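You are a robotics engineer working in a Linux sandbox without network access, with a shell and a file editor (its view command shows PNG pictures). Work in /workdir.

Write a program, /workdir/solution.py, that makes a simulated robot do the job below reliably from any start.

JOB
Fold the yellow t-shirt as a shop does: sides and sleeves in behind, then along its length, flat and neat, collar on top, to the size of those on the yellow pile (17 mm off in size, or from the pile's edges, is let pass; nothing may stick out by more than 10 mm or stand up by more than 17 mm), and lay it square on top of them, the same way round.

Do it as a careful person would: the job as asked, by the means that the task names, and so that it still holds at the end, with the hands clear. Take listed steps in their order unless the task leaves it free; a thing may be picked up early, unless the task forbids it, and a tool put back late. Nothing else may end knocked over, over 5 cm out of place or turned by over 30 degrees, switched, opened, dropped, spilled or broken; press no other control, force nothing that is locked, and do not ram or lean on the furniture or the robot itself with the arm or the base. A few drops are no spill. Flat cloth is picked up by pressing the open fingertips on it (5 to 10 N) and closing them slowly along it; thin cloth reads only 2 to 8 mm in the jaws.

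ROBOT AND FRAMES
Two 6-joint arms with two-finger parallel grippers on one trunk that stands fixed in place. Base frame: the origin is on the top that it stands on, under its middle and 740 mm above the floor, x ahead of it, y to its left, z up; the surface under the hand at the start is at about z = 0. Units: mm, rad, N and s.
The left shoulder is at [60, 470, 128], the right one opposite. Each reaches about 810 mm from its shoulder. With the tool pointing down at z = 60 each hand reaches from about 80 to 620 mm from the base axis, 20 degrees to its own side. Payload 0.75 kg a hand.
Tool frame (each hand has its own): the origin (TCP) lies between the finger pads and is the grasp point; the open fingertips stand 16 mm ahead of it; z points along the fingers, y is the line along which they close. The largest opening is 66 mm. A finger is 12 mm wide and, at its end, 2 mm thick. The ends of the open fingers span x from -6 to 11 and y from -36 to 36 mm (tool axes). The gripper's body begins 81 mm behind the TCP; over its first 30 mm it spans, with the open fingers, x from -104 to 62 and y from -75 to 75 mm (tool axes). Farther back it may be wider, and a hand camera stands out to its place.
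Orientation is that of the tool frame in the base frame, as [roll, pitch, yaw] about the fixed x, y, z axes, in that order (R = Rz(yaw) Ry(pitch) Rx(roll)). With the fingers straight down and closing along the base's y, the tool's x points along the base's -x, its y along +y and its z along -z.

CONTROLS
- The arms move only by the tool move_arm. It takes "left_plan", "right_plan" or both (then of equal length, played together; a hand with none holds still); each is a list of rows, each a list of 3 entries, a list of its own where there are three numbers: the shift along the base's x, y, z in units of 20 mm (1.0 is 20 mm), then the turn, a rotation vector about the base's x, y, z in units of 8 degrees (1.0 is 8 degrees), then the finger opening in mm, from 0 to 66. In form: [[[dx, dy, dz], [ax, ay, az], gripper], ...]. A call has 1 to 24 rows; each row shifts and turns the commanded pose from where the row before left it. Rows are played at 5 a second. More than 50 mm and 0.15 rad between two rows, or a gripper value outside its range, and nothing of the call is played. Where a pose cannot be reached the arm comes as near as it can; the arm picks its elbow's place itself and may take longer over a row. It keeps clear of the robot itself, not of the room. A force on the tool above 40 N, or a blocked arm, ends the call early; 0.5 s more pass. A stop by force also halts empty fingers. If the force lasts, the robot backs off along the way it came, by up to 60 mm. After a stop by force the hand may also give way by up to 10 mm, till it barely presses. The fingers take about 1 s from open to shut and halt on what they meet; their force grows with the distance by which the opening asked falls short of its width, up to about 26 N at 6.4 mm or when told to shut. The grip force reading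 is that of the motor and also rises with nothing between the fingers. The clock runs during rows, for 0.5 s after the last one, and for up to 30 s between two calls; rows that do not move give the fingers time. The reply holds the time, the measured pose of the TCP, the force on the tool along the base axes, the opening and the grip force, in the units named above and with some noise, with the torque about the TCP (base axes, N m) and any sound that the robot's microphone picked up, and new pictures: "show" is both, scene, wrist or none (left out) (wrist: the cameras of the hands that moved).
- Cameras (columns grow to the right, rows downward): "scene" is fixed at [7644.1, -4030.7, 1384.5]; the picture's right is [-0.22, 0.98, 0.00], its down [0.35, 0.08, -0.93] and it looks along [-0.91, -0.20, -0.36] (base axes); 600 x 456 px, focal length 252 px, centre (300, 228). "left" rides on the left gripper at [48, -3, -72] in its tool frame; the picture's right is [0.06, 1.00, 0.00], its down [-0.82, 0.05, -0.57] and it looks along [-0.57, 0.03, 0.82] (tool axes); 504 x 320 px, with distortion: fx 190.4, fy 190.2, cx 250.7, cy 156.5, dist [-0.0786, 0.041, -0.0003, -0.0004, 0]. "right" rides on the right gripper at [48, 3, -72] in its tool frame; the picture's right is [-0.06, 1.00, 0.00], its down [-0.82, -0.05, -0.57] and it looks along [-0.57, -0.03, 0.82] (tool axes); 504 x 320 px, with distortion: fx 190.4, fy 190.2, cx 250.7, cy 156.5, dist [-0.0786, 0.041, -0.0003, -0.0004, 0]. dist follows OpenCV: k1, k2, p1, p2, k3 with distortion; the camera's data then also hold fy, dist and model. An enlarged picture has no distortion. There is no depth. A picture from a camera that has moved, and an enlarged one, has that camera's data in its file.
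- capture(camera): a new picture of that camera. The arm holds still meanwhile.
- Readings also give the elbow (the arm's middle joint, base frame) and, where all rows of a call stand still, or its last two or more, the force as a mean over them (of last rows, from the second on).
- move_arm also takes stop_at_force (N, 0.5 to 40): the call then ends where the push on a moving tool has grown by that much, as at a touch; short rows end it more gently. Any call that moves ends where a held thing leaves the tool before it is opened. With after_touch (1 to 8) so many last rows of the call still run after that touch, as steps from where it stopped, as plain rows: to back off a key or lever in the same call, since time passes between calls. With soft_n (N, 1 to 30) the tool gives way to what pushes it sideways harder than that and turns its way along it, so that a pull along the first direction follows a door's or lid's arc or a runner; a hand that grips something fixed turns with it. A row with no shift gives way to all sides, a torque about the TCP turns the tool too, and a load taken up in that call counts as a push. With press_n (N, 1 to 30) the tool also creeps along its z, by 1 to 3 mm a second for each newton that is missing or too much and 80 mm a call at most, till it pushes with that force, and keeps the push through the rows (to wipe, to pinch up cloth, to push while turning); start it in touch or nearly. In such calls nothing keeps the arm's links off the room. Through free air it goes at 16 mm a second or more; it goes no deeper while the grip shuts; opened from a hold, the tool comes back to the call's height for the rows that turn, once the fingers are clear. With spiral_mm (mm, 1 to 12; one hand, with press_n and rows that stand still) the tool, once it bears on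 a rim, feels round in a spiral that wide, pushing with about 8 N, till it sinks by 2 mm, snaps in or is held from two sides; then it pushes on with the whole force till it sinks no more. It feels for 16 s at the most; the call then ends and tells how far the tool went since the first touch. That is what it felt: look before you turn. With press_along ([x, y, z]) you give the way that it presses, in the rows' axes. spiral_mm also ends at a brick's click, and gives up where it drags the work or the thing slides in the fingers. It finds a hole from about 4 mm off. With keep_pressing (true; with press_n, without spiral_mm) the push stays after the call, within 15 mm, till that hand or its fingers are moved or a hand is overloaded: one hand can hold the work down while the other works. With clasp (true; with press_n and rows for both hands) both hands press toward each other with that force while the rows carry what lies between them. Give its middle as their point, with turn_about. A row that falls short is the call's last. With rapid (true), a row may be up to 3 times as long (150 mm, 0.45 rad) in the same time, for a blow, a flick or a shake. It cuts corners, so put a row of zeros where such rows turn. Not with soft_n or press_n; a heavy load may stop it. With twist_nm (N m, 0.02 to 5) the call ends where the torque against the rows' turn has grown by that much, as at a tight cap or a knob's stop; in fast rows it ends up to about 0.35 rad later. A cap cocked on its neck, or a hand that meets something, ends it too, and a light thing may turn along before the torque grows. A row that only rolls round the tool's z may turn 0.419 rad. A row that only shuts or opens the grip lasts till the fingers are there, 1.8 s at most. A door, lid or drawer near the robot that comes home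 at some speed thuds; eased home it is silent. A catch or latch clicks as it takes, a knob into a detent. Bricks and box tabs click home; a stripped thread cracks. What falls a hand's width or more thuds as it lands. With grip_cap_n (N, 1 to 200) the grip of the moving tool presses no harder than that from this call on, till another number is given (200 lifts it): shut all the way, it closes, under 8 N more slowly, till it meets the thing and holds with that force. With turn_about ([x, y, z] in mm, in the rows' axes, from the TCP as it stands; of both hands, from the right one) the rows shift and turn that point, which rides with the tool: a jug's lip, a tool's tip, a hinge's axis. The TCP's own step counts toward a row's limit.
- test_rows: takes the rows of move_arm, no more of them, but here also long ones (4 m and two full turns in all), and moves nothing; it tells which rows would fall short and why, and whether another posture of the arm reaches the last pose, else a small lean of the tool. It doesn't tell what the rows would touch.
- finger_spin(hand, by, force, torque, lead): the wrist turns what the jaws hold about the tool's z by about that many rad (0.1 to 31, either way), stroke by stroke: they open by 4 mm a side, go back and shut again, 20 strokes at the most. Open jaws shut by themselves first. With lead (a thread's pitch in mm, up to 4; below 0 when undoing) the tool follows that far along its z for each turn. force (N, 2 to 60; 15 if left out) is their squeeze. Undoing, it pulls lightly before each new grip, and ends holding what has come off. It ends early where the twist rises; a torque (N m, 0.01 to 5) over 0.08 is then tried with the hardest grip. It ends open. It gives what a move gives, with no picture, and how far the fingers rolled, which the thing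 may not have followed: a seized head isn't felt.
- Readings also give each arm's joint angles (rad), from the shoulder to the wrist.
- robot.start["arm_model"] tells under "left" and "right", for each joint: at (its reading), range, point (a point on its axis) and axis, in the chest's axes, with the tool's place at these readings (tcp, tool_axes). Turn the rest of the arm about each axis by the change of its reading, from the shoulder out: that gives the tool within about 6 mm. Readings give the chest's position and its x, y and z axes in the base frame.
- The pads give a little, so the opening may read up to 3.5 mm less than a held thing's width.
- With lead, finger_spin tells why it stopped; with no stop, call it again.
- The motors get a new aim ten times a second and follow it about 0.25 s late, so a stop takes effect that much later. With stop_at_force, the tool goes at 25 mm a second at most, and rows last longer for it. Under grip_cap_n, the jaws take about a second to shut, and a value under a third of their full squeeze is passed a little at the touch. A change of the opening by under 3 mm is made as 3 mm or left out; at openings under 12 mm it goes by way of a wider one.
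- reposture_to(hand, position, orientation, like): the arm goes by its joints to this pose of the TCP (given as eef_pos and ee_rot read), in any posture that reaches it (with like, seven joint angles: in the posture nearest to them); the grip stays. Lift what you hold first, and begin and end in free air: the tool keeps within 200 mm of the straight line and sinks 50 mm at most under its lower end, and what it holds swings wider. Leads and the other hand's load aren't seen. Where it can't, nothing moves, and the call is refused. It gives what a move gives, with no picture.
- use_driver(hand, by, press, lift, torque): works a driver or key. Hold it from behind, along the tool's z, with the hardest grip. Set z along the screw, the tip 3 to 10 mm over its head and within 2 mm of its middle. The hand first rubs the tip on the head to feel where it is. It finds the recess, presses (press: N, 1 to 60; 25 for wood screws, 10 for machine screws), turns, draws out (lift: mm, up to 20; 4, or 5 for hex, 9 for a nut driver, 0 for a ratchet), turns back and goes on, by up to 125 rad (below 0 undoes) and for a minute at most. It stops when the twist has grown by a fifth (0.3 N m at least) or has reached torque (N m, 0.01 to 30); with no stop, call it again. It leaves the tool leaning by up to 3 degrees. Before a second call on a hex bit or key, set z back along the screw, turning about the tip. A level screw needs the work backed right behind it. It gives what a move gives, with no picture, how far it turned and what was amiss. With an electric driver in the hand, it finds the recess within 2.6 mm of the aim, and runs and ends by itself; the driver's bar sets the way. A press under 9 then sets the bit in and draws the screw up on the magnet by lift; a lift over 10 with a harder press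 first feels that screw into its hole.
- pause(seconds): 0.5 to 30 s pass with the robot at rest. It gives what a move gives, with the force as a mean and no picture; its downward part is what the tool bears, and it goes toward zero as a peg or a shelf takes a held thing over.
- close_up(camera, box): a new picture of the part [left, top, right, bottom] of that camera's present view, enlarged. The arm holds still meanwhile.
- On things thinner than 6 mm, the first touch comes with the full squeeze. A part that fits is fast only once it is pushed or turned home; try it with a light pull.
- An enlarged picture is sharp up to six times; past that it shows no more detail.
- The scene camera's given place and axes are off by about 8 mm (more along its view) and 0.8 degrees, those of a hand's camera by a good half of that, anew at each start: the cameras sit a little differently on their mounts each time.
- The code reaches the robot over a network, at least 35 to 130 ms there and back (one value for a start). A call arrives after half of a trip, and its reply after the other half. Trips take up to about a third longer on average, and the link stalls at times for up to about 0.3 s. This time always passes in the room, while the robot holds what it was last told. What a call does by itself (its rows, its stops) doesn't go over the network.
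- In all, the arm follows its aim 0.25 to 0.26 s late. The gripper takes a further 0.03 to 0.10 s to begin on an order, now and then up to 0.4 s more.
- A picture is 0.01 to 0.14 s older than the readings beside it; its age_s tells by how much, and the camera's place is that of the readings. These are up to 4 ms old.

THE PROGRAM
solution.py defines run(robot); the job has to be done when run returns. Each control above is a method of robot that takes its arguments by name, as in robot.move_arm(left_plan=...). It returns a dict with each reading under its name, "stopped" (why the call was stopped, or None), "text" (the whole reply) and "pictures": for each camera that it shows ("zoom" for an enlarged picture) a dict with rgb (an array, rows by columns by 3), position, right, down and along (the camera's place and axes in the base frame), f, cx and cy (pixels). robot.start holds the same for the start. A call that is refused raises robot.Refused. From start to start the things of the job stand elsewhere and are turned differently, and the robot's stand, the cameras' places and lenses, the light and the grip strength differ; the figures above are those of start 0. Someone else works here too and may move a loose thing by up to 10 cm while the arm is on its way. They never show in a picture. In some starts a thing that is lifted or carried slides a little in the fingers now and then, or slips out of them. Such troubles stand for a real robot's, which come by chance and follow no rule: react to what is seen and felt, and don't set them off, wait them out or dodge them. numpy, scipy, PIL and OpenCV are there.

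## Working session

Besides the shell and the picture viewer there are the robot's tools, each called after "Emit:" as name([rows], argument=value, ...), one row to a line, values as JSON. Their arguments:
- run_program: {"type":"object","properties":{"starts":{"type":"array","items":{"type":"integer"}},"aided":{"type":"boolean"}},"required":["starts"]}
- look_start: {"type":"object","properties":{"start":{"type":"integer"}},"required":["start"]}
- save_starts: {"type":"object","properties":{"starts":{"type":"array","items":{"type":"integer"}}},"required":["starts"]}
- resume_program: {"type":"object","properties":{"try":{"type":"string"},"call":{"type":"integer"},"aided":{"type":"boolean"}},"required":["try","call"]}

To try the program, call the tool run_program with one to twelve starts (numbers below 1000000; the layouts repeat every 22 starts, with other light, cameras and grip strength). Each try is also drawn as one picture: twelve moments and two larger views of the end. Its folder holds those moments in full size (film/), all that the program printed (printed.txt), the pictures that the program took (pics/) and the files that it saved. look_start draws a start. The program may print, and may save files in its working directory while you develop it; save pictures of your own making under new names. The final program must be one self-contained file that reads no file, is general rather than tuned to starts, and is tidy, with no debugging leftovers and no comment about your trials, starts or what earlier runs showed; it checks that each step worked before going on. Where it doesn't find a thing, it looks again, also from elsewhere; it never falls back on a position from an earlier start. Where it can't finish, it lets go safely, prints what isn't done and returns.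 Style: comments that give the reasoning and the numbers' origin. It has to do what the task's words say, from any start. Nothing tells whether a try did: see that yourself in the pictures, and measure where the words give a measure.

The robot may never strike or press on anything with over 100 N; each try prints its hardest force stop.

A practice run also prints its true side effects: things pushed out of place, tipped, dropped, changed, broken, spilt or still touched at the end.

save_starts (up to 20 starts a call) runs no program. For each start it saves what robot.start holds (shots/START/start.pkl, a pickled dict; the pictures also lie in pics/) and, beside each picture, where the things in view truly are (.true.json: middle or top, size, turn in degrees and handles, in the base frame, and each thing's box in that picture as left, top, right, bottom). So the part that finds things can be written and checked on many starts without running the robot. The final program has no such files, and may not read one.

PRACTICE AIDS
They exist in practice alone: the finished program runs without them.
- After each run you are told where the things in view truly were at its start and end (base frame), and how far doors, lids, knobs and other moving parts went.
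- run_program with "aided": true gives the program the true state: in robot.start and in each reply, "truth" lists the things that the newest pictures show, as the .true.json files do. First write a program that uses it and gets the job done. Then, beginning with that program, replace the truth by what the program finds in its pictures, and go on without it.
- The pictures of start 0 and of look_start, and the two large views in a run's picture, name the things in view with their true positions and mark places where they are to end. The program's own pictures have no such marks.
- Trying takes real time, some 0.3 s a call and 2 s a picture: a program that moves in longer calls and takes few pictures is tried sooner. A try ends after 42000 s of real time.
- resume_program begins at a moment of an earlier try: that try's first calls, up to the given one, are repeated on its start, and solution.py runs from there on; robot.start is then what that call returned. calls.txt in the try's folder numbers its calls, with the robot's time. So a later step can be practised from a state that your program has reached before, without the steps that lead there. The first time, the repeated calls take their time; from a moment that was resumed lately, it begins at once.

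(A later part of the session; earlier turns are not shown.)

View /tmp/b.png

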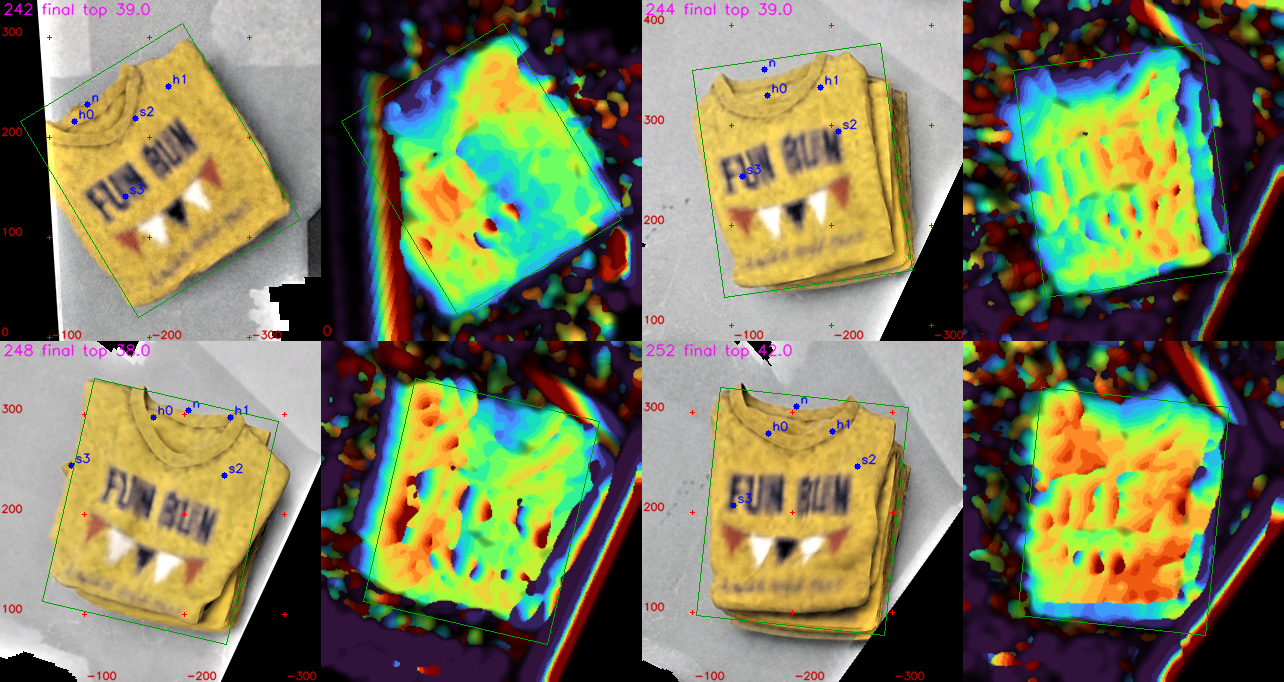

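View /tmp/a.png

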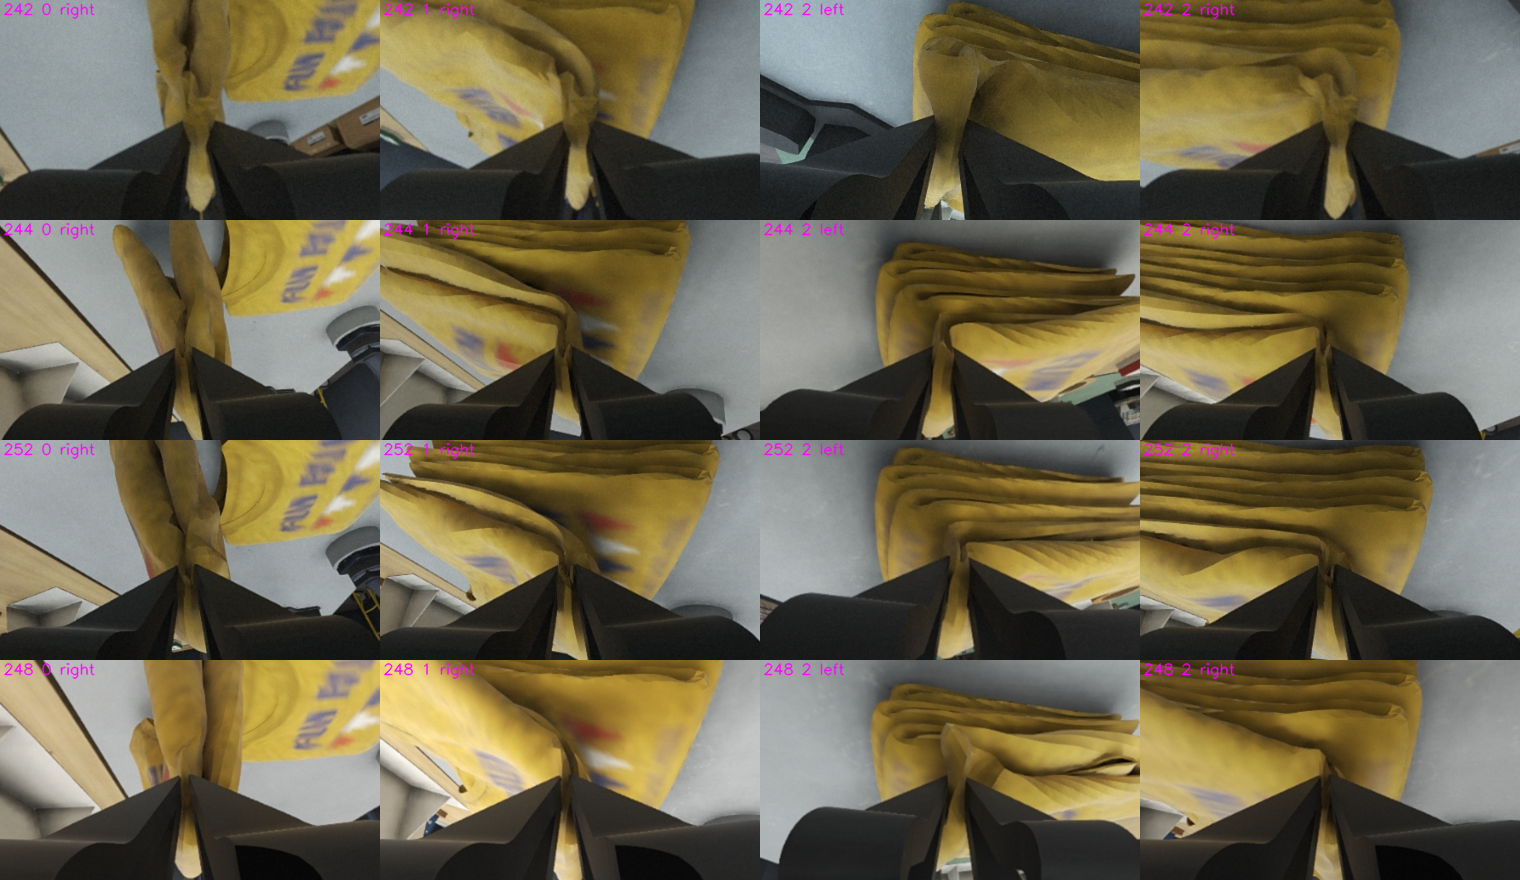

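```bash
cd /workdir/dev && wc -l *.py | tail -80 && cat build.sh && cat x.py
```

```text
   106 e11.py
    59 e12.py
    11 e13.py
    12 e14.py
     2 ed.py
    58 fake.py
    38 fitk.py
    18 fk.py
     4 k13.py
     5 keys.py
    25 lib2.py
    16 mont.py
    57 off.py
    52 p0_dev.py
   618 p1_core.py
   183 p2_see.py
   126 p3_shape.py
   192 p4_table.py
   231 p5_hands.py
   188 p6_spread.py
   202 p7_fold.py
    73 p8_stack.py
    14 res.py
    94 sfm.py
    21 states.py
     9 t13.py
    13 t14.py
    15 t15.py
    24 t16.py
    14 t17.py
    33 t18.py
    22 t19.py
    17 t20.py
     8 t21.py
    21 t22.py
    15 t23.py
    19 t24.py
    10 t25.py
    17 t26.py
    15 t27.py
    14 t30.py
    16 t31.py
    10 t32.py
    25 t33.py
    10 t34.py
    11 t35.py
    18 t40.py
    18 t41.py
    21 t42.py
    42 t43.py
    18 t44.py
    13 t45.py
     9 t46.py
    11 t6.py
    46 x.py
  2939 total
#!/bin/bash
cd /workdir/dev; cat p0_dev.py p[1-8]_*.py "$@" > ../solution.py; python3 -m py_compile ../solution.py; rm -rf ../__pycache__
V = {}
PILES = [[167.0, -211.0, 31.0], [197.0, -209.0, -19.0], [255.0, -171.0, 8.0], [175.0, -168.0, -8.0], [222.0, -191.0, 23.0], [197.0, -212.0, -34.0], [203.0, -176.0, -13.0], [226.0, -151.0, -9.0], [239.0, -199.0, -36.0], [125.0, -231.0, -7.0], [201.0, -210.0, -6.0], [165.0, -272.0, -12.0], [84.0, -222.0, 8.0], [229.0, -265.0, -28.0], [127.0, -186.0, 18.0], [40.0, -208.0, 24.0], [253.0, -103.0, -13.0], [38.0, 229.0, -170.0], [251.0, -228.0, 29.0], [123.0, -232.0, 3.0], [252.0, -115.0, -33.0], [-15.0, -245.0, 14.0]]
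def PICK(pile):
    n = int(np.argmin([np.linalg.norm(pile.origin - p[:2]) + 150 * abs(wrap(pile.angle - rad(p[2]))) for p in PILES]))
    k = ORDER.index(n) if n in ORDER else n
    V.update(sscoop=(6, 25)[k // 2 % 2], low=(60, 100)[k // 6 % 2], **[dict(kind="F", bite=30, thick=5, scoop=8), dict(kind="S", bite=36, thick=5.5, scoop=30), dict(kind="F", bite=34, thick=7, scoop=30),
        dict(kind="S", bite=44, thick=5.5, scoop=30), dict(kind="F", bite=36, thick=22, scoop=28), dict(kind="S", bite=40, thick=4, scoop=14)][k % 6])
    NOTE("layout", n, "variant", V)
ORDER = [0, 1, 2, 3, 18, 5, 6, 7, 8, 9, 10, 13]
def final(table, name):
    A, pile = table.arms, table.pile
    hand = min(HANDS, key=lambda h: np.linalg.norm(pile.origin - SHOULDER[h][:2]))
    stand_back(A, other(hand))
    views = table.look(pile.spots(10), 80, hands=[hand], rounds=1, enough=1)
    p, r = forward(hand, A.joints(hand))[:2]
    for s in (70, -70):
        q = inverse(hand, p + s * r[:, 1], r)
        if reachable(hand, p + s * r[:, 1], r) and pole_gap(hand, q) > 25 and A.clear({hand: q}):
            A.swing({hand: q}, rest=1); views += shoot(A, hand)
    KEEP(name, views); t = TRUTH(A); KEEP(name + "_T", t); KEEP("pile_T", TRUTH(A, "folded yellow t-shirt"))
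    if t: NOTE(name, "top", t["top_z"], "local", pile.local(np.array(t["corners"])).round().tolist(), "own", pile.local(np.array(t["own_corners"])).round().tolist(), "neck", pile.local(np.array(t["neck"])))
def run(robot):
    arms = Arms(robot)
    try:
        views = survey(arms)
        NOTE(calibrate(arms, views))
        table = Table(arms, views); NOTE("true pile", TRUTH(arms, "folded yellow t-shirt"))
        PICK(table.pile)
        shirt, yoke = spread(table)
        shirt, frame = fold_sides(table, shirt, yoke)
        packet, frame = fold_length(table, shirt, frame)
        table.find_pile(); NOTE("true pile", TRUTH(arms, "folded yellow t-shirt"))
        if V["kind"] == "S":
            goal = Frame(frame.world((230, 0)), frame.angle)
            stack(table, packet, frame, goal, 0); FAKE(table, Frame(goal.world((-364, 0)), goal.angle), "packet")
            packet = table.find_shirt(goal.area((-125, 125), (-110, 110)), 14)
            frame = strip_line(packet, goal, np.arange(-85., 70, 10))
            if packet.area > 52000: return
        stack(table, packet, frame, table.pile, table.pile.top)
        final(table, "final")
    except Trouble as trouble:
        NOTE("TROUBLE", trouble); print("Not done:", trouble)
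    except Exception:
        import traceback; NOTE("CRASH", traceback.format_exc()); print("crash")
    finally:
        DUMP()
```

```bash
cd /workdir/dev && cat p0_dev.py p1_core.py
```

```text
import pickle, time
_LOG = []; _T0 = time.time(); _OUT = []
def NOTE(*a):
    import numpy as np
    with np.printoptions(suppress=True, linewidth=200, precision=2):
        _OUT.append(" ".join(str(x) for x in a))
def TRACE(arms, control, arguments, reply):
    import numpy as np
    r = arms.reading
    _LOG.append((control, {k: v for k, v in arguments.items()}, {k: v for k, v in reply.items() if k != "pictures"}))
    if control in ("capture", "close_up"): return
    s = f"#{len(_LOG)} t={r['time_s']} wall={time.time()-_T0:.0f} " + ",".join(k for k in arguments if "plan" not in k)
    for h in ("left", "right"):
        if h + "_plan" in arguments:
            s += f" |{h[0]} n={len(arguments[h+'_plan'])} {arms.tip(h).round(1)} e={(arms.read_pose(h)[0]-forward(h,arms.goal[h])[0]).round(0)} w={r[h+'_width']} Fz={r[h+'_wrist_force'][2]}"
    if reply.get("stopped"): s += " STOPPED " + str(reply["stopped"])[:70]
    s += "".join(" SHORT " + str(v) for k, v in reply.items() if "out of reach" in k)
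    NOTE(s)
_KEEP = {}
def KEEP(name, x): _KEEP[name] = x
def SHOW(name, rgb):
    import cv2, numpy as np
    cv2.imwrite(f"v_{name}.jpg", np.ascontiguousarray(np.clip(rgb, 0, 255).astype(np.uint8)[..., ::-1]), [1, 93])
def PACK(x):
    if isinstance(x, (list, tuple)): return [PACK(y) for y in x]
    if isinstance(x, dict): return {k: PACK(v) for k, v in x.items()}
    if type(x).__name__ == "View": return {"__view__": {**x.__dict__, "unhidden": None, "layers": None, "rgb": cv2.imencode(".jpg", x.rgb[..., ::-1], [1, 97, cv2.IMWRITE_JPEG_SAMPLING_FACTOR, cv2.IMWRITE_JPEG_SAMPLING_FACTOR_444])[1]}}
    return x
def DUMP():
    open("log.txt", "w").write("\n".join(_OUT) + "\n")
    pickle.dump((_LOG, PACK(_KEEP)), open("log.pkl", "wb"))
def TRUTH(arms, name="yellow t-shirt"):
    for c, a, r in _LOG[::-1]:
        t = [x for x in r.get("truth") or [] if x["name"] == name]
        if t: return max(t, key=lambda x: x["centre"][2])
def CHECK(arms, paths):
    import numpy as np
    n = len(next(iter(paths.values())))
    J = [{h: paths[h][i] if h in paths else arms.joints(h) for h in HANDS} for i in range(n)]
    g = min(arm_gap(j) for j in J); p = min(pole_gap(h, j[h]) for j in J for h in paths); t = max(arms.intrusion(h, j[h]) for j in J for h in paths)
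    m = min(min((j[h] - Q_MIN).min(), (Q_MAX - j[h]).min()) for j in J for h in paths)
    if g < 15 or p < 8 or t > 5 or m < -.03: NOTE(f"TIGHT arms {g:.0f} pole {p:.0f} intrusion {t:.0f} joints {m:.2f}")
def PEEK(arms, hands, what):
    _KEEP.setdefault("peek", []).extend([what, len(_LOG), arms.view(h, (126, 90, 378, 250))] for h in hands)
def FAKE(table, frame, what):
    if type(table.arms.robot).__name__ == "Fake": table.arms.robot.show(frame, what)
_STAGE = ["start"]
def STAGE(name): _STAGE[0] = name; NOTE("=====", name, "call", len(_LOG))
def SEEN(arms, views, shape, z):
    t = TRUTH(arms)
    _KEEP.setdefault("seen", []).append(dict(stage=_STAGE[0], call=len(_LOG), views=list(views), z=z, T=t, outline=shape.outline[::3]))
    NOTE("seen", len(_KEEP["seen"]) - 1, _STAGE[0], "area", round(shape.area), "centre", shape.centre, *(["open", t["lies_open"], "top", t["top_z"], t["own_corners"], t["neck"]] if t else []))
import itertools
import math
import re

import cv2
import numpy as np
from scipy import ndimage, optimize
from scipy.spatial.transform import Rotation

# ---------------------------------------------------------------------------
# Kinematics.  Lengths and joint ranges are those of robot.start["arm_model"]:
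# an upper arm of 300 mm with a 60 mm crank, a forearm of 300 mm and 200 mm
# from the spherical wrist to the TCP.
# ---------------------------------------------------------------------------
HANDS = ("left", "right")
SHOULDER = {"left": np.array([60., 470., 128.]), "right": np.array([60., -470., 128.])}
UPPER, CRANK, FORE, HAND = 300., 60., 300., 200.
# The joint ranges less a margin; the elbow is also kept from stretching out
# and the wrist from its straight, singular place.
Q_MIN = np.array([-2.98, -1.75, 0.50, -2.9, 0.22, -2.95])
Q_MAX = np.array([2.98, 1.16, 3.00, 2.9, 2.12, 2.95])
WRIST_REACH = 590.   # from the shoulder, with the elbow still bent by 25 degrees
STIFFNESS = np.array([450e3] * 3 + [100e3] * 3)     # N mm for each rad
TIP = 16.        # the fingertips stand this far ahead of the TCP
OPEN = 66.
# The outline of the gripper's body where it begins, in the tool's axes.
SHELL = np.array([(x, y, -81.) for x in (-104, -20, 62) for y in (-75, 0, 75)])
# The robot's pole as balls (x, y, z, radius), as the hand cameras show it: a foot, and a tube that leans back by 20 degrees.
POLE = np.array([(0, 0, 20, 56), (0, 0, 70, 50)] + [(26 - 0.364 * z, 0, z, 23) for z in range(120, 860, 20)])
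FOOT = 130.      # test_rows shows that the robot keeps each hand this far from the middle of its arm's foot
DRAWN_IN = np.array([-0.55, 1.45, 0., 2.0, 0.])    # all joints but the waist: hand near, high and pointing down
UP = np.array([0., 0., 1.])
rad = math.radians


class Trouble(Exception):
    """A step could not be done; the message tells which."""


def rot_y(a):
    c, s = math.cos(a), math.sin(a)
    return np.array([[c, 0, s], [0, 1, 0], [-s, 0, c]])


def rot_z(a):
    c, s = math.cos(a), math.sin(a)
    return np.array([[c, -s, 0], [s, c, 0], [0, 0, 1]])


def rot(vector):
    return cv2.Rodrigues(np.asarray(vector, float))[0]


def rot_vector(matrix):
    return Rotation.from_matrix(matrix).as_rotvec()


def unit(v):
    v = np.asarray(v, float)
    return v / (np.linalg.norm(v) + 1e-12)


def wrap(a):
    return (a + math.pi) % (2 * math.pi) - math.pi


def heading(v):
    return math.atan2(v[1], v[0])


def towards(a):
    return np.array([math.cos(a), math.sin(a)])


def at(xy, z):
    return np.array([xy[0], xy[1], z], float)


def bearing(hand, p):
    """The direction from a hand's shoulder to a point."""
    return heading(np.asarray(p)[:2] - SHOULDER[hand][:2])


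def tool(yaw, lean=(0., 0.)):
    """Fingers down and closing across `yaw`; then their tips are swung the way of `lean`, by its length."""
    return rot([lean[1], -lean[0], 0.]) @ rot_z(yaw) @ np.diag([-1., 1., -1.])


def make_spot(xy, z, yaw, lean=(0., 0.)):
    """A spot is a place for the fingertips together with the tool's yaw and lean."""
    return np.array([xy[0], xy[1], z, yaw, lean[0], lean[1]], float)


def shifted(spot, xy=(0., 0.), z=0.):
    return spot + [xy[0], xy[1], z, 0, 0, 0]


def forward(hand, q):
    """TCP, tool axes, elbow and wrist at the six joint angles q."""
    r = rot_z(q[0]) @ rot_y(q[1])
    elbow = SHOULDER[hand] + r @ [CRANK, 0, UPPER]
    r = r @ rot_y(q[2])
    wrist = elbow + FORE * r[:, 2]
    r = r @ rot_z(q[3]) @ rot_y(q[4]) @ rot_z(q[5])
    return wrist + HAND * r[:, 2], r, elbow, wrist


def inverse(hand, p, r):
    """The elbow-up joint angles for a pose; out of reach, the elbow comes out straight."""
    w = np.asarray(p, float) - HAND * r[:, 2] - SHOULDER[hand]
    upper, crank = math.hypot(UPPER, CRANK), math.atan2(CRANK, UPPER)
    c = min(1., max(-1., (w @ w - upper ** 2 - FORE ** 2) / (2 * upper * FORE)))
    bend = math.acos(c)
    q0 = heading(w)
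    q1 = math.atan2(math.hypot(w[0], w[1]), w[2]) - math.atan2(FORE * math.sin(bend), upper + FORE * c) - crank
    m = (rot_z(q0) @ rot_y(q1 + bend + crank)).T @ r
    return np.array([q0, q1, bend + crank, math.atan2(m[1, 2], m[0, 2]),
                     math.acos(min(1., max(-1., m[2, 2]))), math.atan2(m[2, 1], -m[2, 0])])


def reachable(hand, p, r):
    q = inverse(hand, p, r)
    return bool(np.all(q > Q_MIN) and np.all(q < Q_MAX))


def posture(hand, spot):
    """Joint angles for a spot.  Where the reach asks for it, the fingers lean farther from the shoulder."""
    tip, lean, away = spot[:3], spot[4:], towards(bearing(hand, spot))
    for _ in range(25):
        r = tool(spot[3], lean)
        q = inverse(hand, tip - TIP * r[:, 2], r)
        stretch = np.linalg.norm(tip - (HAND + TIP) * r[:, 2] - SHOULDER[hand])
        lack = max((stretch - WRIST_REACH) / (HAND + TIP), q[4] - Q_MAX[4] + 0.01)
        if lack < 0.002 or lean @ away > rad(100):
            break
        lean = lean + 1.2 * lack * away
    return q


def angle_between(r0, r1):
    return math.acos(max(-1., min(1., (np.trace(r1 @ r0.T) - 1) / 2)))


def lag(q):
    """How far each joint trails its command, and how far it sags under it.

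    Measured on slow moves: the friction band is some tenths of a degree, and at the shoulder
    both it and the sag grow with the arm's overhang.
    """
    upper, fore = math.sin(q[1] + math.atan2(CRANK, UPPER)), math.sin(q[1] + q[2])
    load = upper + 0.6 * fore + 0.13 * math.sin(q[1] + q[2] + q[4])
    return (np.radians([0.2, 0.45 + 0.5 * abs(load), 0.52, 0.2, 0.27, 0.2]),
            np.radians([0, 1.1 * load - 0.64, 0.33, 0, 0, 0]))


def fingertips(hand, q):
    p, r = forward(hand, q)[:2]
    return p + TIP * r[:, 2]


def give(hand, q):
    """How the fingertips yield to a push, as a matrix in mm for each newton, from the joints' measured stiffness."""
    tip = fingertips(hand, q)
    levers = np.array([fingertips(hand, q + step) - tip for step in np.eye(6) / 1000]) * 1000
    return levers.T / STIFFNESS @ levers


def body(hand, q):
    """The arm as balls (x, y, z, radius): links of about 40 mm, and the gripper's wide body."""
    p, r, elbow, wrist = forward(hand, q)
    balls = [(*(elbow + (wrist - elbow) * t), 42) for t in (0, .25, .5, .75, 1)]
    return np.array(balls + [(*(p + r @ c), size) for c, size in (
        ((0, 0, -150), 55), ((0, 40, -100), 45), ((0, -40, -100), 45), ((-70, 0, -105), 42),
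        ((45, 0, -85), 28), ((0, 0, -50), 38), ((0, 0, -5), 25))])


def pole_gap(hand, q, side=0):
    """Room between an arm and the pole, or its own foot; given a side (the sign of x), it may pass only there."""
    balls = body(hand, q)
    apart = balls[:, None, :3] - POLE[:, :3]
    apart[..., 0] *= apart[..., 0] * side >= 0
    return min((np.linalg.norm(apart, axis=2) - balls[:, 3:] - POLE[:, 3]).min(),
               (np.linalg.norm(balls[:, :3] - at(SHOULDER[hand], 0), axis=1) - balls[:, 3]).min() - FOOT)


def arm_gap(joints):
    """Room between the two arms."""
    a, b = (body(hand, joints[hand]) for hand in HANDS)
    return (np.linalg.norm(a[:, None, :3] - b[:, :3], axis=2) - a[:, 3:] - b[:, 3]).min()


def other(hand):
    return HANDS[hand == "left"]


# ---------------------------------------------------------------------------
# The two arms.  Poses given to and got from this class are true ones: the
# joint offsets found by calibrate() are taken into account both ways.
# ---------------------------------------------------------------------------
class Arms:
    def __init__(self, robot):
        self.robot = robot
        self.reading = robot.start
        self.offset = {h: np.zeros(6) for h in HANDS}     # true minus read joint angles
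        self.mount = {h: np.zeros(6) for h in HANDS}      # the camera's turn and shift on its mount
        self.aim = {h: self.read_pose(h) for h in HANDS}  # the commanded pose, as it is read
        self.goal = {h: self.read_joints(h) for h in HANDS}   # where the joints are meant to be, as read
        self.way = {h: np.zeros(6) for h in HANDS}        # the side of its friction band that each joint is on
        self.grip = {h: OPEN for h in HANDS}
        self.skyline = lambda points: np.zeros(len(points))   # heights to keep above, once the table is known
        self.side = 0                                     # the side of the pole on which the work lies
        self.floor = {h: 1. for h in HANDS}               # the height at which each hand has felt the table
        self.spot = {}                                    # the last spot that each hand was sent to
        self.gain = {h: np.ones(3, np.float32) for h in HANDS}    # takes out each camera's colour cast

    def read_pose(self, hand):
        return (np.array(self.reading[hand + "_eef_pos"], float),
                Rotation.from_euler("xyz", self.reading[hand + "_ee_rot"]).as_matrix())

    def read_joints(self, hand):
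        """Joint angles from the tool's pose, which is read finer than they are."""
        q = inverse(hand, *self.read_pose(hand))
        if q[2] < Q_MIN[2] - 0.1:     # near the stretch the pose tells little about the elbow
            q = np.delete(self.reading[hand + "_joint angles"], 2)
            q = q * ([-1, 1, 1, -1, 1, -1] if hand == "left" else 1)
        return q

    def joints(self, hand):
        return self.goal[hand] + self.offset[hand]

    def tip(self, hand):
        """Where the fingertips are measured to be."""
        return fingertips(hand, self.read_joints(hand) + self.offset[hand]) - self.floor[hand] * UP

    def width(self, hand):
        return self.reading[hand + "_width"]

    def call(self, control, **arguments):
        reply = getattr(self.robot, control)(**arguments)
        if "left_eef_pos" in reply:
            self.reading = reply
        TRACE(self, control, arguments, reply)  # DEV
        return reply

    def rows(self, hand, path, openings):
        """The rows for true joint angles, each led by the friction that the joints will meet."""
        here, rows = self.read_joints(hand), []
        for q, opening in zip(path, openings):
            q = self.goal[hand] = q - self.offset[hand]
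            moving = np.abs(q - here) > rad(0.12)
            self.way[hand] = np.where(moving, np.sign(q - here), self.way[hand])
            here = np.where(moving, q, here)
            band, sag = lag(q)
            (p0, r0), (p, r) = self.aim[hand], forward(hand, q + self.way[hand] * band - sag)[:2]
            if opening > 0 and opening != self.grip[hand] and np.linalg.norm(p - p0) < 1.2:
                # A row that only moves the fingers would wait for them, for seconds if they are hindered.
                p = p0 + [0, 0, 1.2 if p0[2] < p[2] else -1.2]
            rows.append([((p - p0) / 20).round(5).tolist(), (rot_vector(r @ r0.T) / rad(8)).round(5).tolist(),
                         float(opening)])
            self.aim[hand], self.grip[hand] = (p, r), float(opening)
        return rows

    def play(self, paths, grips=None, learn=0., again=2, **options):
        """Runs lists of true joint angles, one a row.  Returns False if the arms were stopped short.

        What is left of the error afterwards is put down, by the share `learn`, to the command being
        elsewhere than thought; so `learn` must be 0 where the hand is meant to press on something.
        """
        count = max(len(p) for p in paths.values())
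        grips = {h: np.broadcast_to((grips or {}).get(h, self.grip[h]), count) for h in paths}
        rows, parts = {}, np.ones(count)
        for hand, path in paths.items():
            q = np.array([self.joints(hand), *path])
            rows[hand] = self.rows(hand, path, grips[hand])
            # A row is cut up if it is too long, or if it raises a stretched arm so fast that this reads as a push.
< truncated lines 328-406 >
...get(h, drawn[h]) + drawn[h]) / 3 + dice.normal(0, 0.3, 6), Q_MIN, Q_MAX)
                    for h in free}

        routes = itertools.chain(
            [[goals]], [[{h: goals[h]}, goals] for h in goals], [[{h: drawn[h]}, goals] for h in free],
            [[drawn, goals], [drawn, turned, goals]], ([detour(here), goals] for _ in range(150)))
        for route in routes:
            stands = list(itertools.accumulate(route, lambda a, b: {**a, **b}, initial=here))
            if all(self.clear(leg, stand) for leg, stand in zip(route, stands)):
                for leg in route[:-1]:
                    self.swing(leg)
                return self.swing(goals, **options)
        NOTE("NO CLEAR ROUTE", here, goals)  # DEV
        raise Trouble("the arms have no clear way")

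    def view(self, hand, box=None):
        if box is None:
            return View(self, hand, self.call("capture", camera=hand)["pictures"][hand])
        return View(self, hand, self.call("close_up", camera=hand, box=[int(b) for b in box])["pictures"]["zoom"])


class Move:
    """Straight ways for the fingertips of one or both hands, strung together and then played at once."""

    def __init__(self, arms, hands):
        self.arms = arms
        self.paths, self.grips = {h: [] for h in hands}, {h: [] for h in hands}

    def to(self, spots=None, step=36., grip=None, rows=1):
        """Adds rows of at most `step` mm, over which the opening changes evenly to `grip`."""
        starts, ends = {h: self.arms.spot[h] for h in self.paths}, {}
        for hand, start in starts.items():
            end = ends[hand] = np.array((spots or {}).get(hand, start))
            end[3] = start[3] + wrap(end[3] - start[3])
            turn = angle_between(*(forward(hand, posture(hand, s))[1] for s in (start, end)))
            rows = max(rows, math.ceil(np.linalg.norm(end[:3] - start[:3]) / step), math.ceil(turn / step * 300))
        for hand, start in starts.items():
            opening = (self.grips[hand] or [self.arms.grip[hand]])[-1]
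            self.paths[hand] += [posture(hand, shifted(s, z=self.arms.floor[hand]))
                                 for s in np.linspace(start, ends[hand], rows + 1)[1:]]
            wanted = grip[hand] if isinstance(grip, dict) else opening if grip is None else grip
            self.grips[hand] += list(np.linspace(opening, wanted, rows + 1)[1:])
            self.arms.spot[hand] = ends[hand]
        return self

    def play(self, **options):
        arms = self.arms
        CHECK(arms, self.paths)  # DEV
        if arms.play(self.paths, self.grips, **options):
            return True
        for hand in self.paths:
            # Stopped on the way: go on from where the hand is.
            r = forward(hand, arms.joints(hand))[1]
            lean = unit(r[:2, 2]) * math.acos(max(-1., min(1., -r[2, 2])))
            tip = arms.tip(hand)
            arms.spot[hand] = make_spot(tip, tip[2], heading((tool(0, lean).T @ r)[:2, 0] * [1, -1]), lean)
        return False


class View:
    """A hand camera's picture, with the joint angles that it was taken at."""

    def __init__(self, arms, hand, picture):
        self.hand, self.rgb = hand, np.asarray(picture["rgb"])
        self.offset, self.mount = arms.offset[hand], arms.mount[hand]    # shared: calibrate() fills them in
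        self.joints = arms.read_joints(hand)
        self.fellow = arms.joints(other(hand))
        self.gain, self.unhidden, self.layers = arms.gain[hand], None, None
        self.k = np.array([[picture["f"], 0, picture["cx"] - .5],
                           [0, picture.get("fy", picture["f"]), picture["cy"] - .5], [0, 0, 1]])
        self.dist = np.array(picture.get("dist", np.zeros(5)), float)
        p, r = arms.read_pose(hand)
        axes = Rotation.from_matrix(np.array([picture[a] for a in ("right", "down", "along")]).T).as_matrix()
        self.seat = r.T @ (np.array(picture["position"]) - p), r.T @ axes

    def camera(self, errors=None):
        """The camera's true place and axes."""
        offset, mount = (self.offset, self.mount) if errors is None else (errors[:6], errors[6:])
        p, r = forward(self.hand, self.joints + offset)[:2]
        return p + r @ (self.seat[0] + 1000 * mount[3:]), r @ rot(mount[:3]) @ self.seat[1]

    def rays(self, pixels):
        """Unit rays in the camera's axes."""
        n = cv2.undistortPointsIter(np.asarray(pixels, float).reshape(-1, 1, 2), self.k, self.dist,
                                    None, None, (3, 20, 1e-6))[:, 0]
        n = np.c_[n, np.ones(len(n))]
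        return n / np.linalg.norm(n, axis=1, keepdims=True)

    def project(self, points):
        """Pixels of points in the base frame; those behind the camera land outside the picture."""
        c, r = self.camera()
        v = (np.asarray(points, np.float32) - c.astype(np.float32)) @ r.astype(np.float32)
        n = v[..., :2] / np.maximum(v[..., 2:], 1e-3)
        r2 = np.minimum((n * n).sum(-1, keepdims=True), 9)
        n = n * (1 + self.dist[0] * r2 + self.dist[1] * r2 * r2)
        return np.clip(n * np.diag(self.k)[:2] + self.k[:2, 2], -99, 999).astype(np.float32)

    def free(self):
        """The pixels that the hand's own open fingers don't hide."""
        columns, rows = np.meshgrid(np.arange(0, self.rgb.shape[1], 4) + 1.5, np.arange(0, self.rgb.shape[0], 4) + 1.5)
        d = self.rays(np.c_[columns.ravel(), rows.ravel()]) @ (rot(self.mount[:3]) @ self.seat[1]).T
        eye = self.seat[0] + 1000 * self.mount[3:]
        # Each finger is a wedge: where a ray crosses the planes |y| = const of the finger,
        # it must pass ahead of the tip or beside the finger's flank, which widens backwards.
        hidden = np.zeros(len(d), bool)
        for y in (28, 33, 38, 46, 56, 68):
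            t = (np.sign(d[:, 1]) * y - eye[1]) / np.where(np.abs(d[:, 1]) < 1e-6, 1e-6, d[:, 1])
            x, z = eye[0] + t * d[:, 0], eye[2] + t * d[:, 2]
            back = TIP - z
            hidden |= (back > max(-8, 2.2 * (y - 42))) & (x < 14 + 0.16 * back)
        hidden = cv2.resize(hidden.reshape(rows.shape).astype(np.uint8), None, fx=4, fy=4, interpolation=cv2.INTER_NEAREST)
        return hidden[:self.rgb.shape[0], :self.rgb.shape[1]] == 0

    def blot(self, mask, points):
        """Clears the part of a mask that a convex body covers."""
        c, r = self.camera()
        v = (points - c) @ r
        ahead = v[:, 2] > 0.35 * np.linalg.norm(v, axis=1)
        if ahead.sum() > 2:
            v = v[ahead, :2] / v[ahead, 2:]
            r2 = (v * v).sum(1, keepdims=True)
            pixels = v * (1 + self.dist[0] * r2 + self.dist[1] * r2 * r2) * np.diag(self.k)[:2] + self.k[:2, 2]
            cv2.fillConvexPoly(mask, cv2.convexHull(pixels.round().astype(np.int32)), 0)

    def usable(self, bodies=()):
        """A weight for each pixel: 0 where the robot or one of the convex bodies is in the way, 1 well clear."""
        if self.unhidden is None:
            self.unhidden = self.free().astype(np.uint8)
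            ball = np.array([unit(d) for d in itertools.product((-1, 0, 1), repeat=3)])
            for *centre, radius in [*body(other(self.hand), self.fellow), *POLE]:
                self.blot(self.unhidden, centre + ball * (radius + 12))
        mask = self.unhidden.copy()
        for points in bodies:
            self.blot(mask, points)
        mask = cv2.copyMakeBorder(mask, 1, 1, 1, 1, cv2.BORDER_CONSTANT)
        return np.minimum(cv2.distanceTransform(mask, cv2.DIST_L2, 3)[1:-1, 1:-1] / 12, 1)


# ---------------------------------------------------------------------------
# Calibration.  The readings come from the motors, and each joint truly stands
# up to a few degrees from its reading.  These offsets and the cameras' seats
# are found by a bundle adjustment over pictures of the room.
# ---------------------------------------------------------------------------
def find_tracks(views):
    """Lists of (view, unit ray) for room features that several views show."""
    sift = cv2.SIFT_create(nfeatures=1500, contrastThreshold=0.01)
    rays, codes = [], []
    for view in views:
        grey = cv2.resize(cv2.cvtColor(view.rgb, cv2.COLOR_RGB2GRAY), None, fx=2, fy=2, interpolation=cv2.INTER_CUBIC)
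        points, code = sift.detectAndCompute(grey, cv2.resize(view.free().astype(np.uint8), None, fx=2, fy=2))
        if len(points) < 2:
            points, code = [cv2.KeyPoint(0, 0, 1)] * 2, np.ones((2, 128), np.float32)
        # Back to the small picture's pixels; SIFT's own doubling adds a quarter of a large one.
        rays.append(view.rays(np.array([p.pt for p in points]) / 2 - 0.375))
        codes.append(np.sqrt(code / (code.sum(1, keepdims=True) + 1e-6)))
    cameras = [view.camera() for view in views]
    parent = {}

    def root(key):
        while parent.setdefault(key, key) != key:
            key = parent[key]
        return key

    for i, (ci, ri) in enumerate(cameras):
        for j, (cj, rj) in enumerate(cameras[:i]):
            # The uncalibrated poses are good to some 8 degrees, which already rules out most pairings.
            gap = np.abs((rays[i] @ ri.T) @ np.cross(unit(ci - cj), rays[j] @ rj.T).T)
            cost = np.where(gap < 0.15, 2 - 2 * codes[i] @ codes[j].T, 2)
            best = cost.argmin(1)
            two = np.partition(cost, 1, axis=1)
            a = np.flatnonzero((two[:, 0] < 0.6 * two[:, 1]) & (two[:, 0] < 0.3))
            if len(a) < 12:
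                continue
            b = best[a]
            _, good = cv2.findEssentialMat(rays[i][a, :2] / rays[i][a, 2:], rays[j][b, :2] / rays[j][b, 2:],
                                           np.eye(3), cv2.RANSAC, 0.99, 0.004)
            if good is not None and good.sum() >= 10:
                for x, y in zip(a[good[:, 0] > 0], b[good[:, 0] > 0]):
                    parent[root((i, x))] = root((j, y))
    groups = {}
    for key in list(parent):
        groups.setdefault(root(key), []).append(key)
    return [[(i, rays[i][x]) for i, x in group] for group in groups.values()
            if len({i for i, _ in group}) == len(group) >= 3]


def calibrate(arms, views):
    """Sets the arms' offsets.  Returns how many sightings agree with them, for each hand."""
    tracks = find_tracks(views)
    if len(tracks) < 30:
        return dict.fromkeys(HANDS, 0)
    seen_by = np.array([i for t in tracks for i, _ in t])
    seen = np.array([ray for t in tracks for _, ray in t])
    point = np.repeat(np.arange(len(tracks)), [len(t) for t in tracks])
    side = np.array([HANDS.index(v.hand) for v in views])[seen_by]
    # A point is a direction from its first view and an inverse distance, so far walls do no harm.
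    first = [views[t[0][0]].camera() for t in tracks]
    anchor = np.array([c for c, _ in first])
    ahead = np.array([r @ t[0][1] for (_, r), t in zip(first, tracks)])
    across = np.cross(ahead, [.3, .2, .9])
    across /= np.linalg.norm(across, axis=1, keepdims=True)
    third = np.cross(ahead, across)

    def place(errors):
        cameras = [v.camera(errors[HANDS.index(v.hand)]) for v in views]
        return np.array([c for c, _ in cameras])[seen_by], np.array([r for _, r in cameras])[seen_by]

    def misses(cameras, points):
        d = (ahead + points[:, :1] * across + points[:, 1:2] * third)[point]
        d = np.einsum("nji,nj->ni", cameras[1], d + points[point, 2:] * (anchor[point] - cameras[0]) / 1000)
        return (d / np.linalg.norm(d, axis=1, keepdims=True) - seen) * views[0].k[0, 0]

    # Expected sizes (rad, m): joints near the hand are off the most; the mount by 0.5 degrees and 4 mm.
    spread = np.r_[np.radians([1.2, .4, .4, 2.5, 2.5, 2.5]), [rad(.4)] * 3, [.004] * 3]
    prior = np.tile((0.5 / spread) ** 2, 2)
    errors, points = np.zeros((2, 12)), np.tile([0, 0, .7], (len(tracks), 1))
    for sweep in range(26):
        cameras = place(errors)
        miss = misses(cameras, points)
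        size = np.linalg.norm(miss, axis=1)
        weight = 1 / (1 + (size / max(.4, 20 * .75 ** sweep)) ** 2)
        by_arm = np.zeros((len(miss), 3, 24))
        for k, e in enumerate(np.eye(12) * 1e-6):
            by_arm[np.arange(len(miss)), :, 12 * side + k] = (misses(place(errors + e), points) - miss) / 1e-6
        by_point = np.stack([(misses(cameras, points + e) - miss) / 1e-6 for e in np.eye(3) * 1e-6], 2)
        weighed = (by_point * weight[:, None, None]).transpose(0, 2, 1)
        starts = np.flatnonzero(np.diff(point, prepend=-1))
        own = np.linalg.inv(np.add.reduceat(weighed @ by_point, starts) + .3 * np.eye(3))
        mixed = np.add.reduceat(weighed @ by_arm, starts)
        pull = np.add.reduceat(weighed @ miss[:, :, None], starts)
        flat = by_arm.reshape(-1, 24)
        flat_weighed = flat * np.repeat(weight, 3)[:, None]
        normal = flat_weighed.T @ flat - mixed.reshape(-1, 24).T @ (own @ mixed).reshape(-1, 24) + np.diag(prior)
        slope = flat_weighed.T @ miss.ravel() - mixed.reshape(-1, 24).T @ (own @ pull).ravel() + prior * errors.ravel()
        change = -np.linalg.solve(normal, slope) * (sweep > 1)
        errors += change.reshape(2, 12)
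        points -= (own @ (pull + mixed @ change[:, None]))[:, :, 0]
        points[:, 2] = np.clip(points[:, 2], .02, 15)
    for k, hand in enumerate(HANDS):
        arms.offset[hand][:], arms.mount[hand][:] = errors[k, :6], errors[k, 6:]
    NOTE("cal", np.degrees(errors[:, :9]).round(2), (errors[:, 9:] * 1000).round(1), "sd", np.degrees(.3 * np.sqrt(np.diag(np.linalg.inv(normal)))).reshape(2, 12)[:, :6].round(2), "n", len(size), np.median(size))  # DEV
    return {hand: int(((size < 1) & (side == k)).sum()) for k, hand in enumerate(HANDS)}


# The survey, for the left hand (the right one's is its mirror image): TCP, heading and lean of the
# fingers, and the turn about them, in degrees.  In the first five the hand is near the middle, so both
# cameras get to see the same things from the same place, which ties the two waists together.
SURVEY = [((330, 60, 330), 0, 50, 0), ((340, 10, 300), -25, 35, 20), ((360, 40, 260), 25, 35, -15),
          ((320, 60, 250), 0, 15, 0), ((400, 60, 360), 0, 70, 0), ((370, 200, 340), -10, 55, 35),
          ((360, 340, 330), -20, 62, -30), ((300, 380, 400), -50, 45, 0), ((230, 330, 260), -70, 48, -35),
          ((250, 320, 230), -45, 25, 45), ((340, 330, 230), -5, 45, 0), ((350, 190, 300), -30, 45, -25)]


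def survey(arms):
    """Takes both hands through the survey, half a round apart, and returns their pictures."""
    views = []
    for k in range(len(SURVEY)):
        goals = {}
        for hand, sign, shift in (("left", 1, 6), ("right", -1, 11)):
            p, yaw, lean, spin = SURVEY[(k + shift) % len(SURVEY)]
            goals[hand] = inverse(hand, np.multiply(p, [1, sign, 1]),
                                  tool(sign * rad(yaw), rad(lean) * towards(sign * rad(yaw))) @ rot_z(sign * rad(spin)))
        arms.swing(goals, rest=2)
        views += [arms.view(hand) for hand in HANDS]
    return views
```

```bash
cd /workdir/dev && sed -n 272,358p p1_core.py
```

```text
        for hand, path in paths.items():
            q = np.array([self.joints(hand), *path])
            rows[hand] = self.rows(hand, path, grips[hand])
            # A row is cut up if it is too long, or if it raises a stretched arm so fast that this reads as a push.
            parts = np.max([parts, -np.diff(q[:, 1]) / np.where(q[:-1, 2] < 1, 0.12, 0.5),
                            [max(np.linalg.norm(r[0]) / 7.2, np.linalg.norm(r[1]) / 3.1) for r in rows[hand]]], axis=0)
        rows = {h: [[[x / n for x in shift], [x / n for x in turn], opening]
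                    for (shift, turn, opening), n in zip(plan, map(math.ceil, parts)) for _ in range(n)]
                for h, plan in rows.items()}
        for first in range(0, int(np.ceil(parts).sum()), 24):
            plans = {h: plan[first:first + 24] for h, plan in rows.items()}
            rapid = any(np.linalg.norm(row[0]) > 2.48 or np.linalg.norm(row[1]) > 1.06   # a plain row's limits
                        for plan in plans.values() for row in plan)
            reply = self.call("move_arm", **{h + "_plan": plans[h] for h in plans}, **options,
                              **({"rapid": True} if rapid else {}))
            if reply["stopped"] or any("out of reach" in key for key in reply):
                for hand in paths:
                    self.aim[hand], self.goal[hand] = self.read_pose(hand), self.read_joints(hand)
                why = reply["stopped"] or ""
                # High in the air it is the joints' friction that has read as a push; and one layer may
                # slip from the jaws while the others stay.  Neither is a reason to give up.
                harmless = ("force" in why and all(self.intrusion(h, self.joints(h), 100) == 0 for h in paths)
                            or "left the tool" in why and holding(self, paths))
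                row = re.search(r"row (\d+)", why)
                if not (harmless and again and row):
                    return False
                done = min(np.searchsorted(np.cumsum(np.ceil(parts)), first + int(row[1])), count - 1)
                return self.play({h: p[done:] for h, p in paths.items()}, {h: g[done:] for h, g in grips.items()},
                                 learn, again - 1, **options)
        for hand in paths:
            (p, r), (p1, r1) = forward(hand, self.goal[hand])[:2], self.read_pose(hand)
            self.aim[hand] = (self.aim[hand][0] + learn * np.clip(p1 - p, -15, 15),
                              rot(learn * rot_vector(r1 @ r.T)) @ self.aim[hand][1])
        return True

    def clear(self, goals, starts=None):
        """Whether a swing to these joint angles keeps off the pole, the other arm and what lies on the table."""
        starts = starts or {h: self.joints(h) for h in HANDS}
        ends = {**starts, **goals}
        # The way may be as tight as its ends are, but no tighter.
        floor = {h: min(forward(h, starts[h])[0][2], forward(h, ends[h])[0][2], 190) - 12 for h in goals}
        pole = {h: min(pole_gap(h, starts[h]), pole_gap(h, ends[h]), 30) - 4 for h in goals}
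        apart = max(min(arm_gap(starts), arm_gap(ends), 70) - 4, 10)
        for t in np.linspace(0, 1, 16)[1:]:
            joints = {h: starts[h] + t * (ends[h] - starts[h]) for h in HANDS}
            if arm_gap(joints) < apart or any(pole_gap(h, joints[h]) < pole[h] or self.intrusion(h, joints[h]) > 25
                                              or forward(h, joints[h])[0][2] < floor[h] for h in goals):
                return False
        return True

    def intrusion(self, hand, q, headroom=0.):
        """How deep the gripper's body, the wrist or the forearm would dip into what stands about.

        If headroom is asked for, the fingertips count too.
        """
        p, r, elbow, wrist = forward(hand, q)
        points = np.vstack([p + SHELL @ r.T, wrist - 50 * UP, (wrist + elbow) / 2 - 50 * UP]
                           + ([p + TIP * r[:, 2]] if headroom else []))
        return max(0., (self.skyline(points) + headroom - points[:, 2]).max())

    def swing(self, goals, rest=0, **options):
        """Goes to true joint angles along a straight line in joint space, in rapid rows of even length."""
        curves = {h: np.linspace(self.joints(h), q, 24) for h, q in goals.items()}
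        spans = []
        for hand, curve in curves.items():
            poses = [forward(hand, q)[:2] for q in curve]
            spans.append([max(np.linalg.norm(b[0] - a[0]) / 100, angle_between(a[1], b[1]) / 0.33)
                          for a, b in zip(poses, poses[1:])])
        done = np.r_[0, np.cumsum(np.max(spans, axis=0) + 1e-9)]
        marks = np.r_[np.linspace(0, done[-1], math.ceil(done[-1]) + 1)[1:], [done[-1]] * rest]
        return self.play({h: np.stack([np.interp(marks, done, joint) for joint in c.T], 1)
                          for h, c in curves.items()}, **options)

    def travel(self, goals, **options):
        """A swing, if need be by way of other postures; drawn in, an arm can turn freely about its waist."""
        here = {h: self.joints(h) for h in HANDS}
        free = [h for h in HANDS if h in goals or self.grip[h] > 0]     # a hand that holds cloth stays put
        drawn = {h: np.r_[here[h][0], DRAWN_IN] for h in free}
        turned = {h: np.r_[goals.get(h, here[h])[0], DRAWN_IN] for h in free}
        dice = np.random.default_rng(0)

        def detour(start):
            return {h: np.clip((start[h] + goals.get(h, drawn[h]) + drawn[h]) / 3 + dice.normal(0, 0.3, 6), Q_MIN, Q_MAX)
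                    for h in free}

        routes = itertools.chain(
            [[goals]], [[{h: goals[h]}, goals] for h in goals], [[{h: drawn[h]}, goals] for h in free],
```

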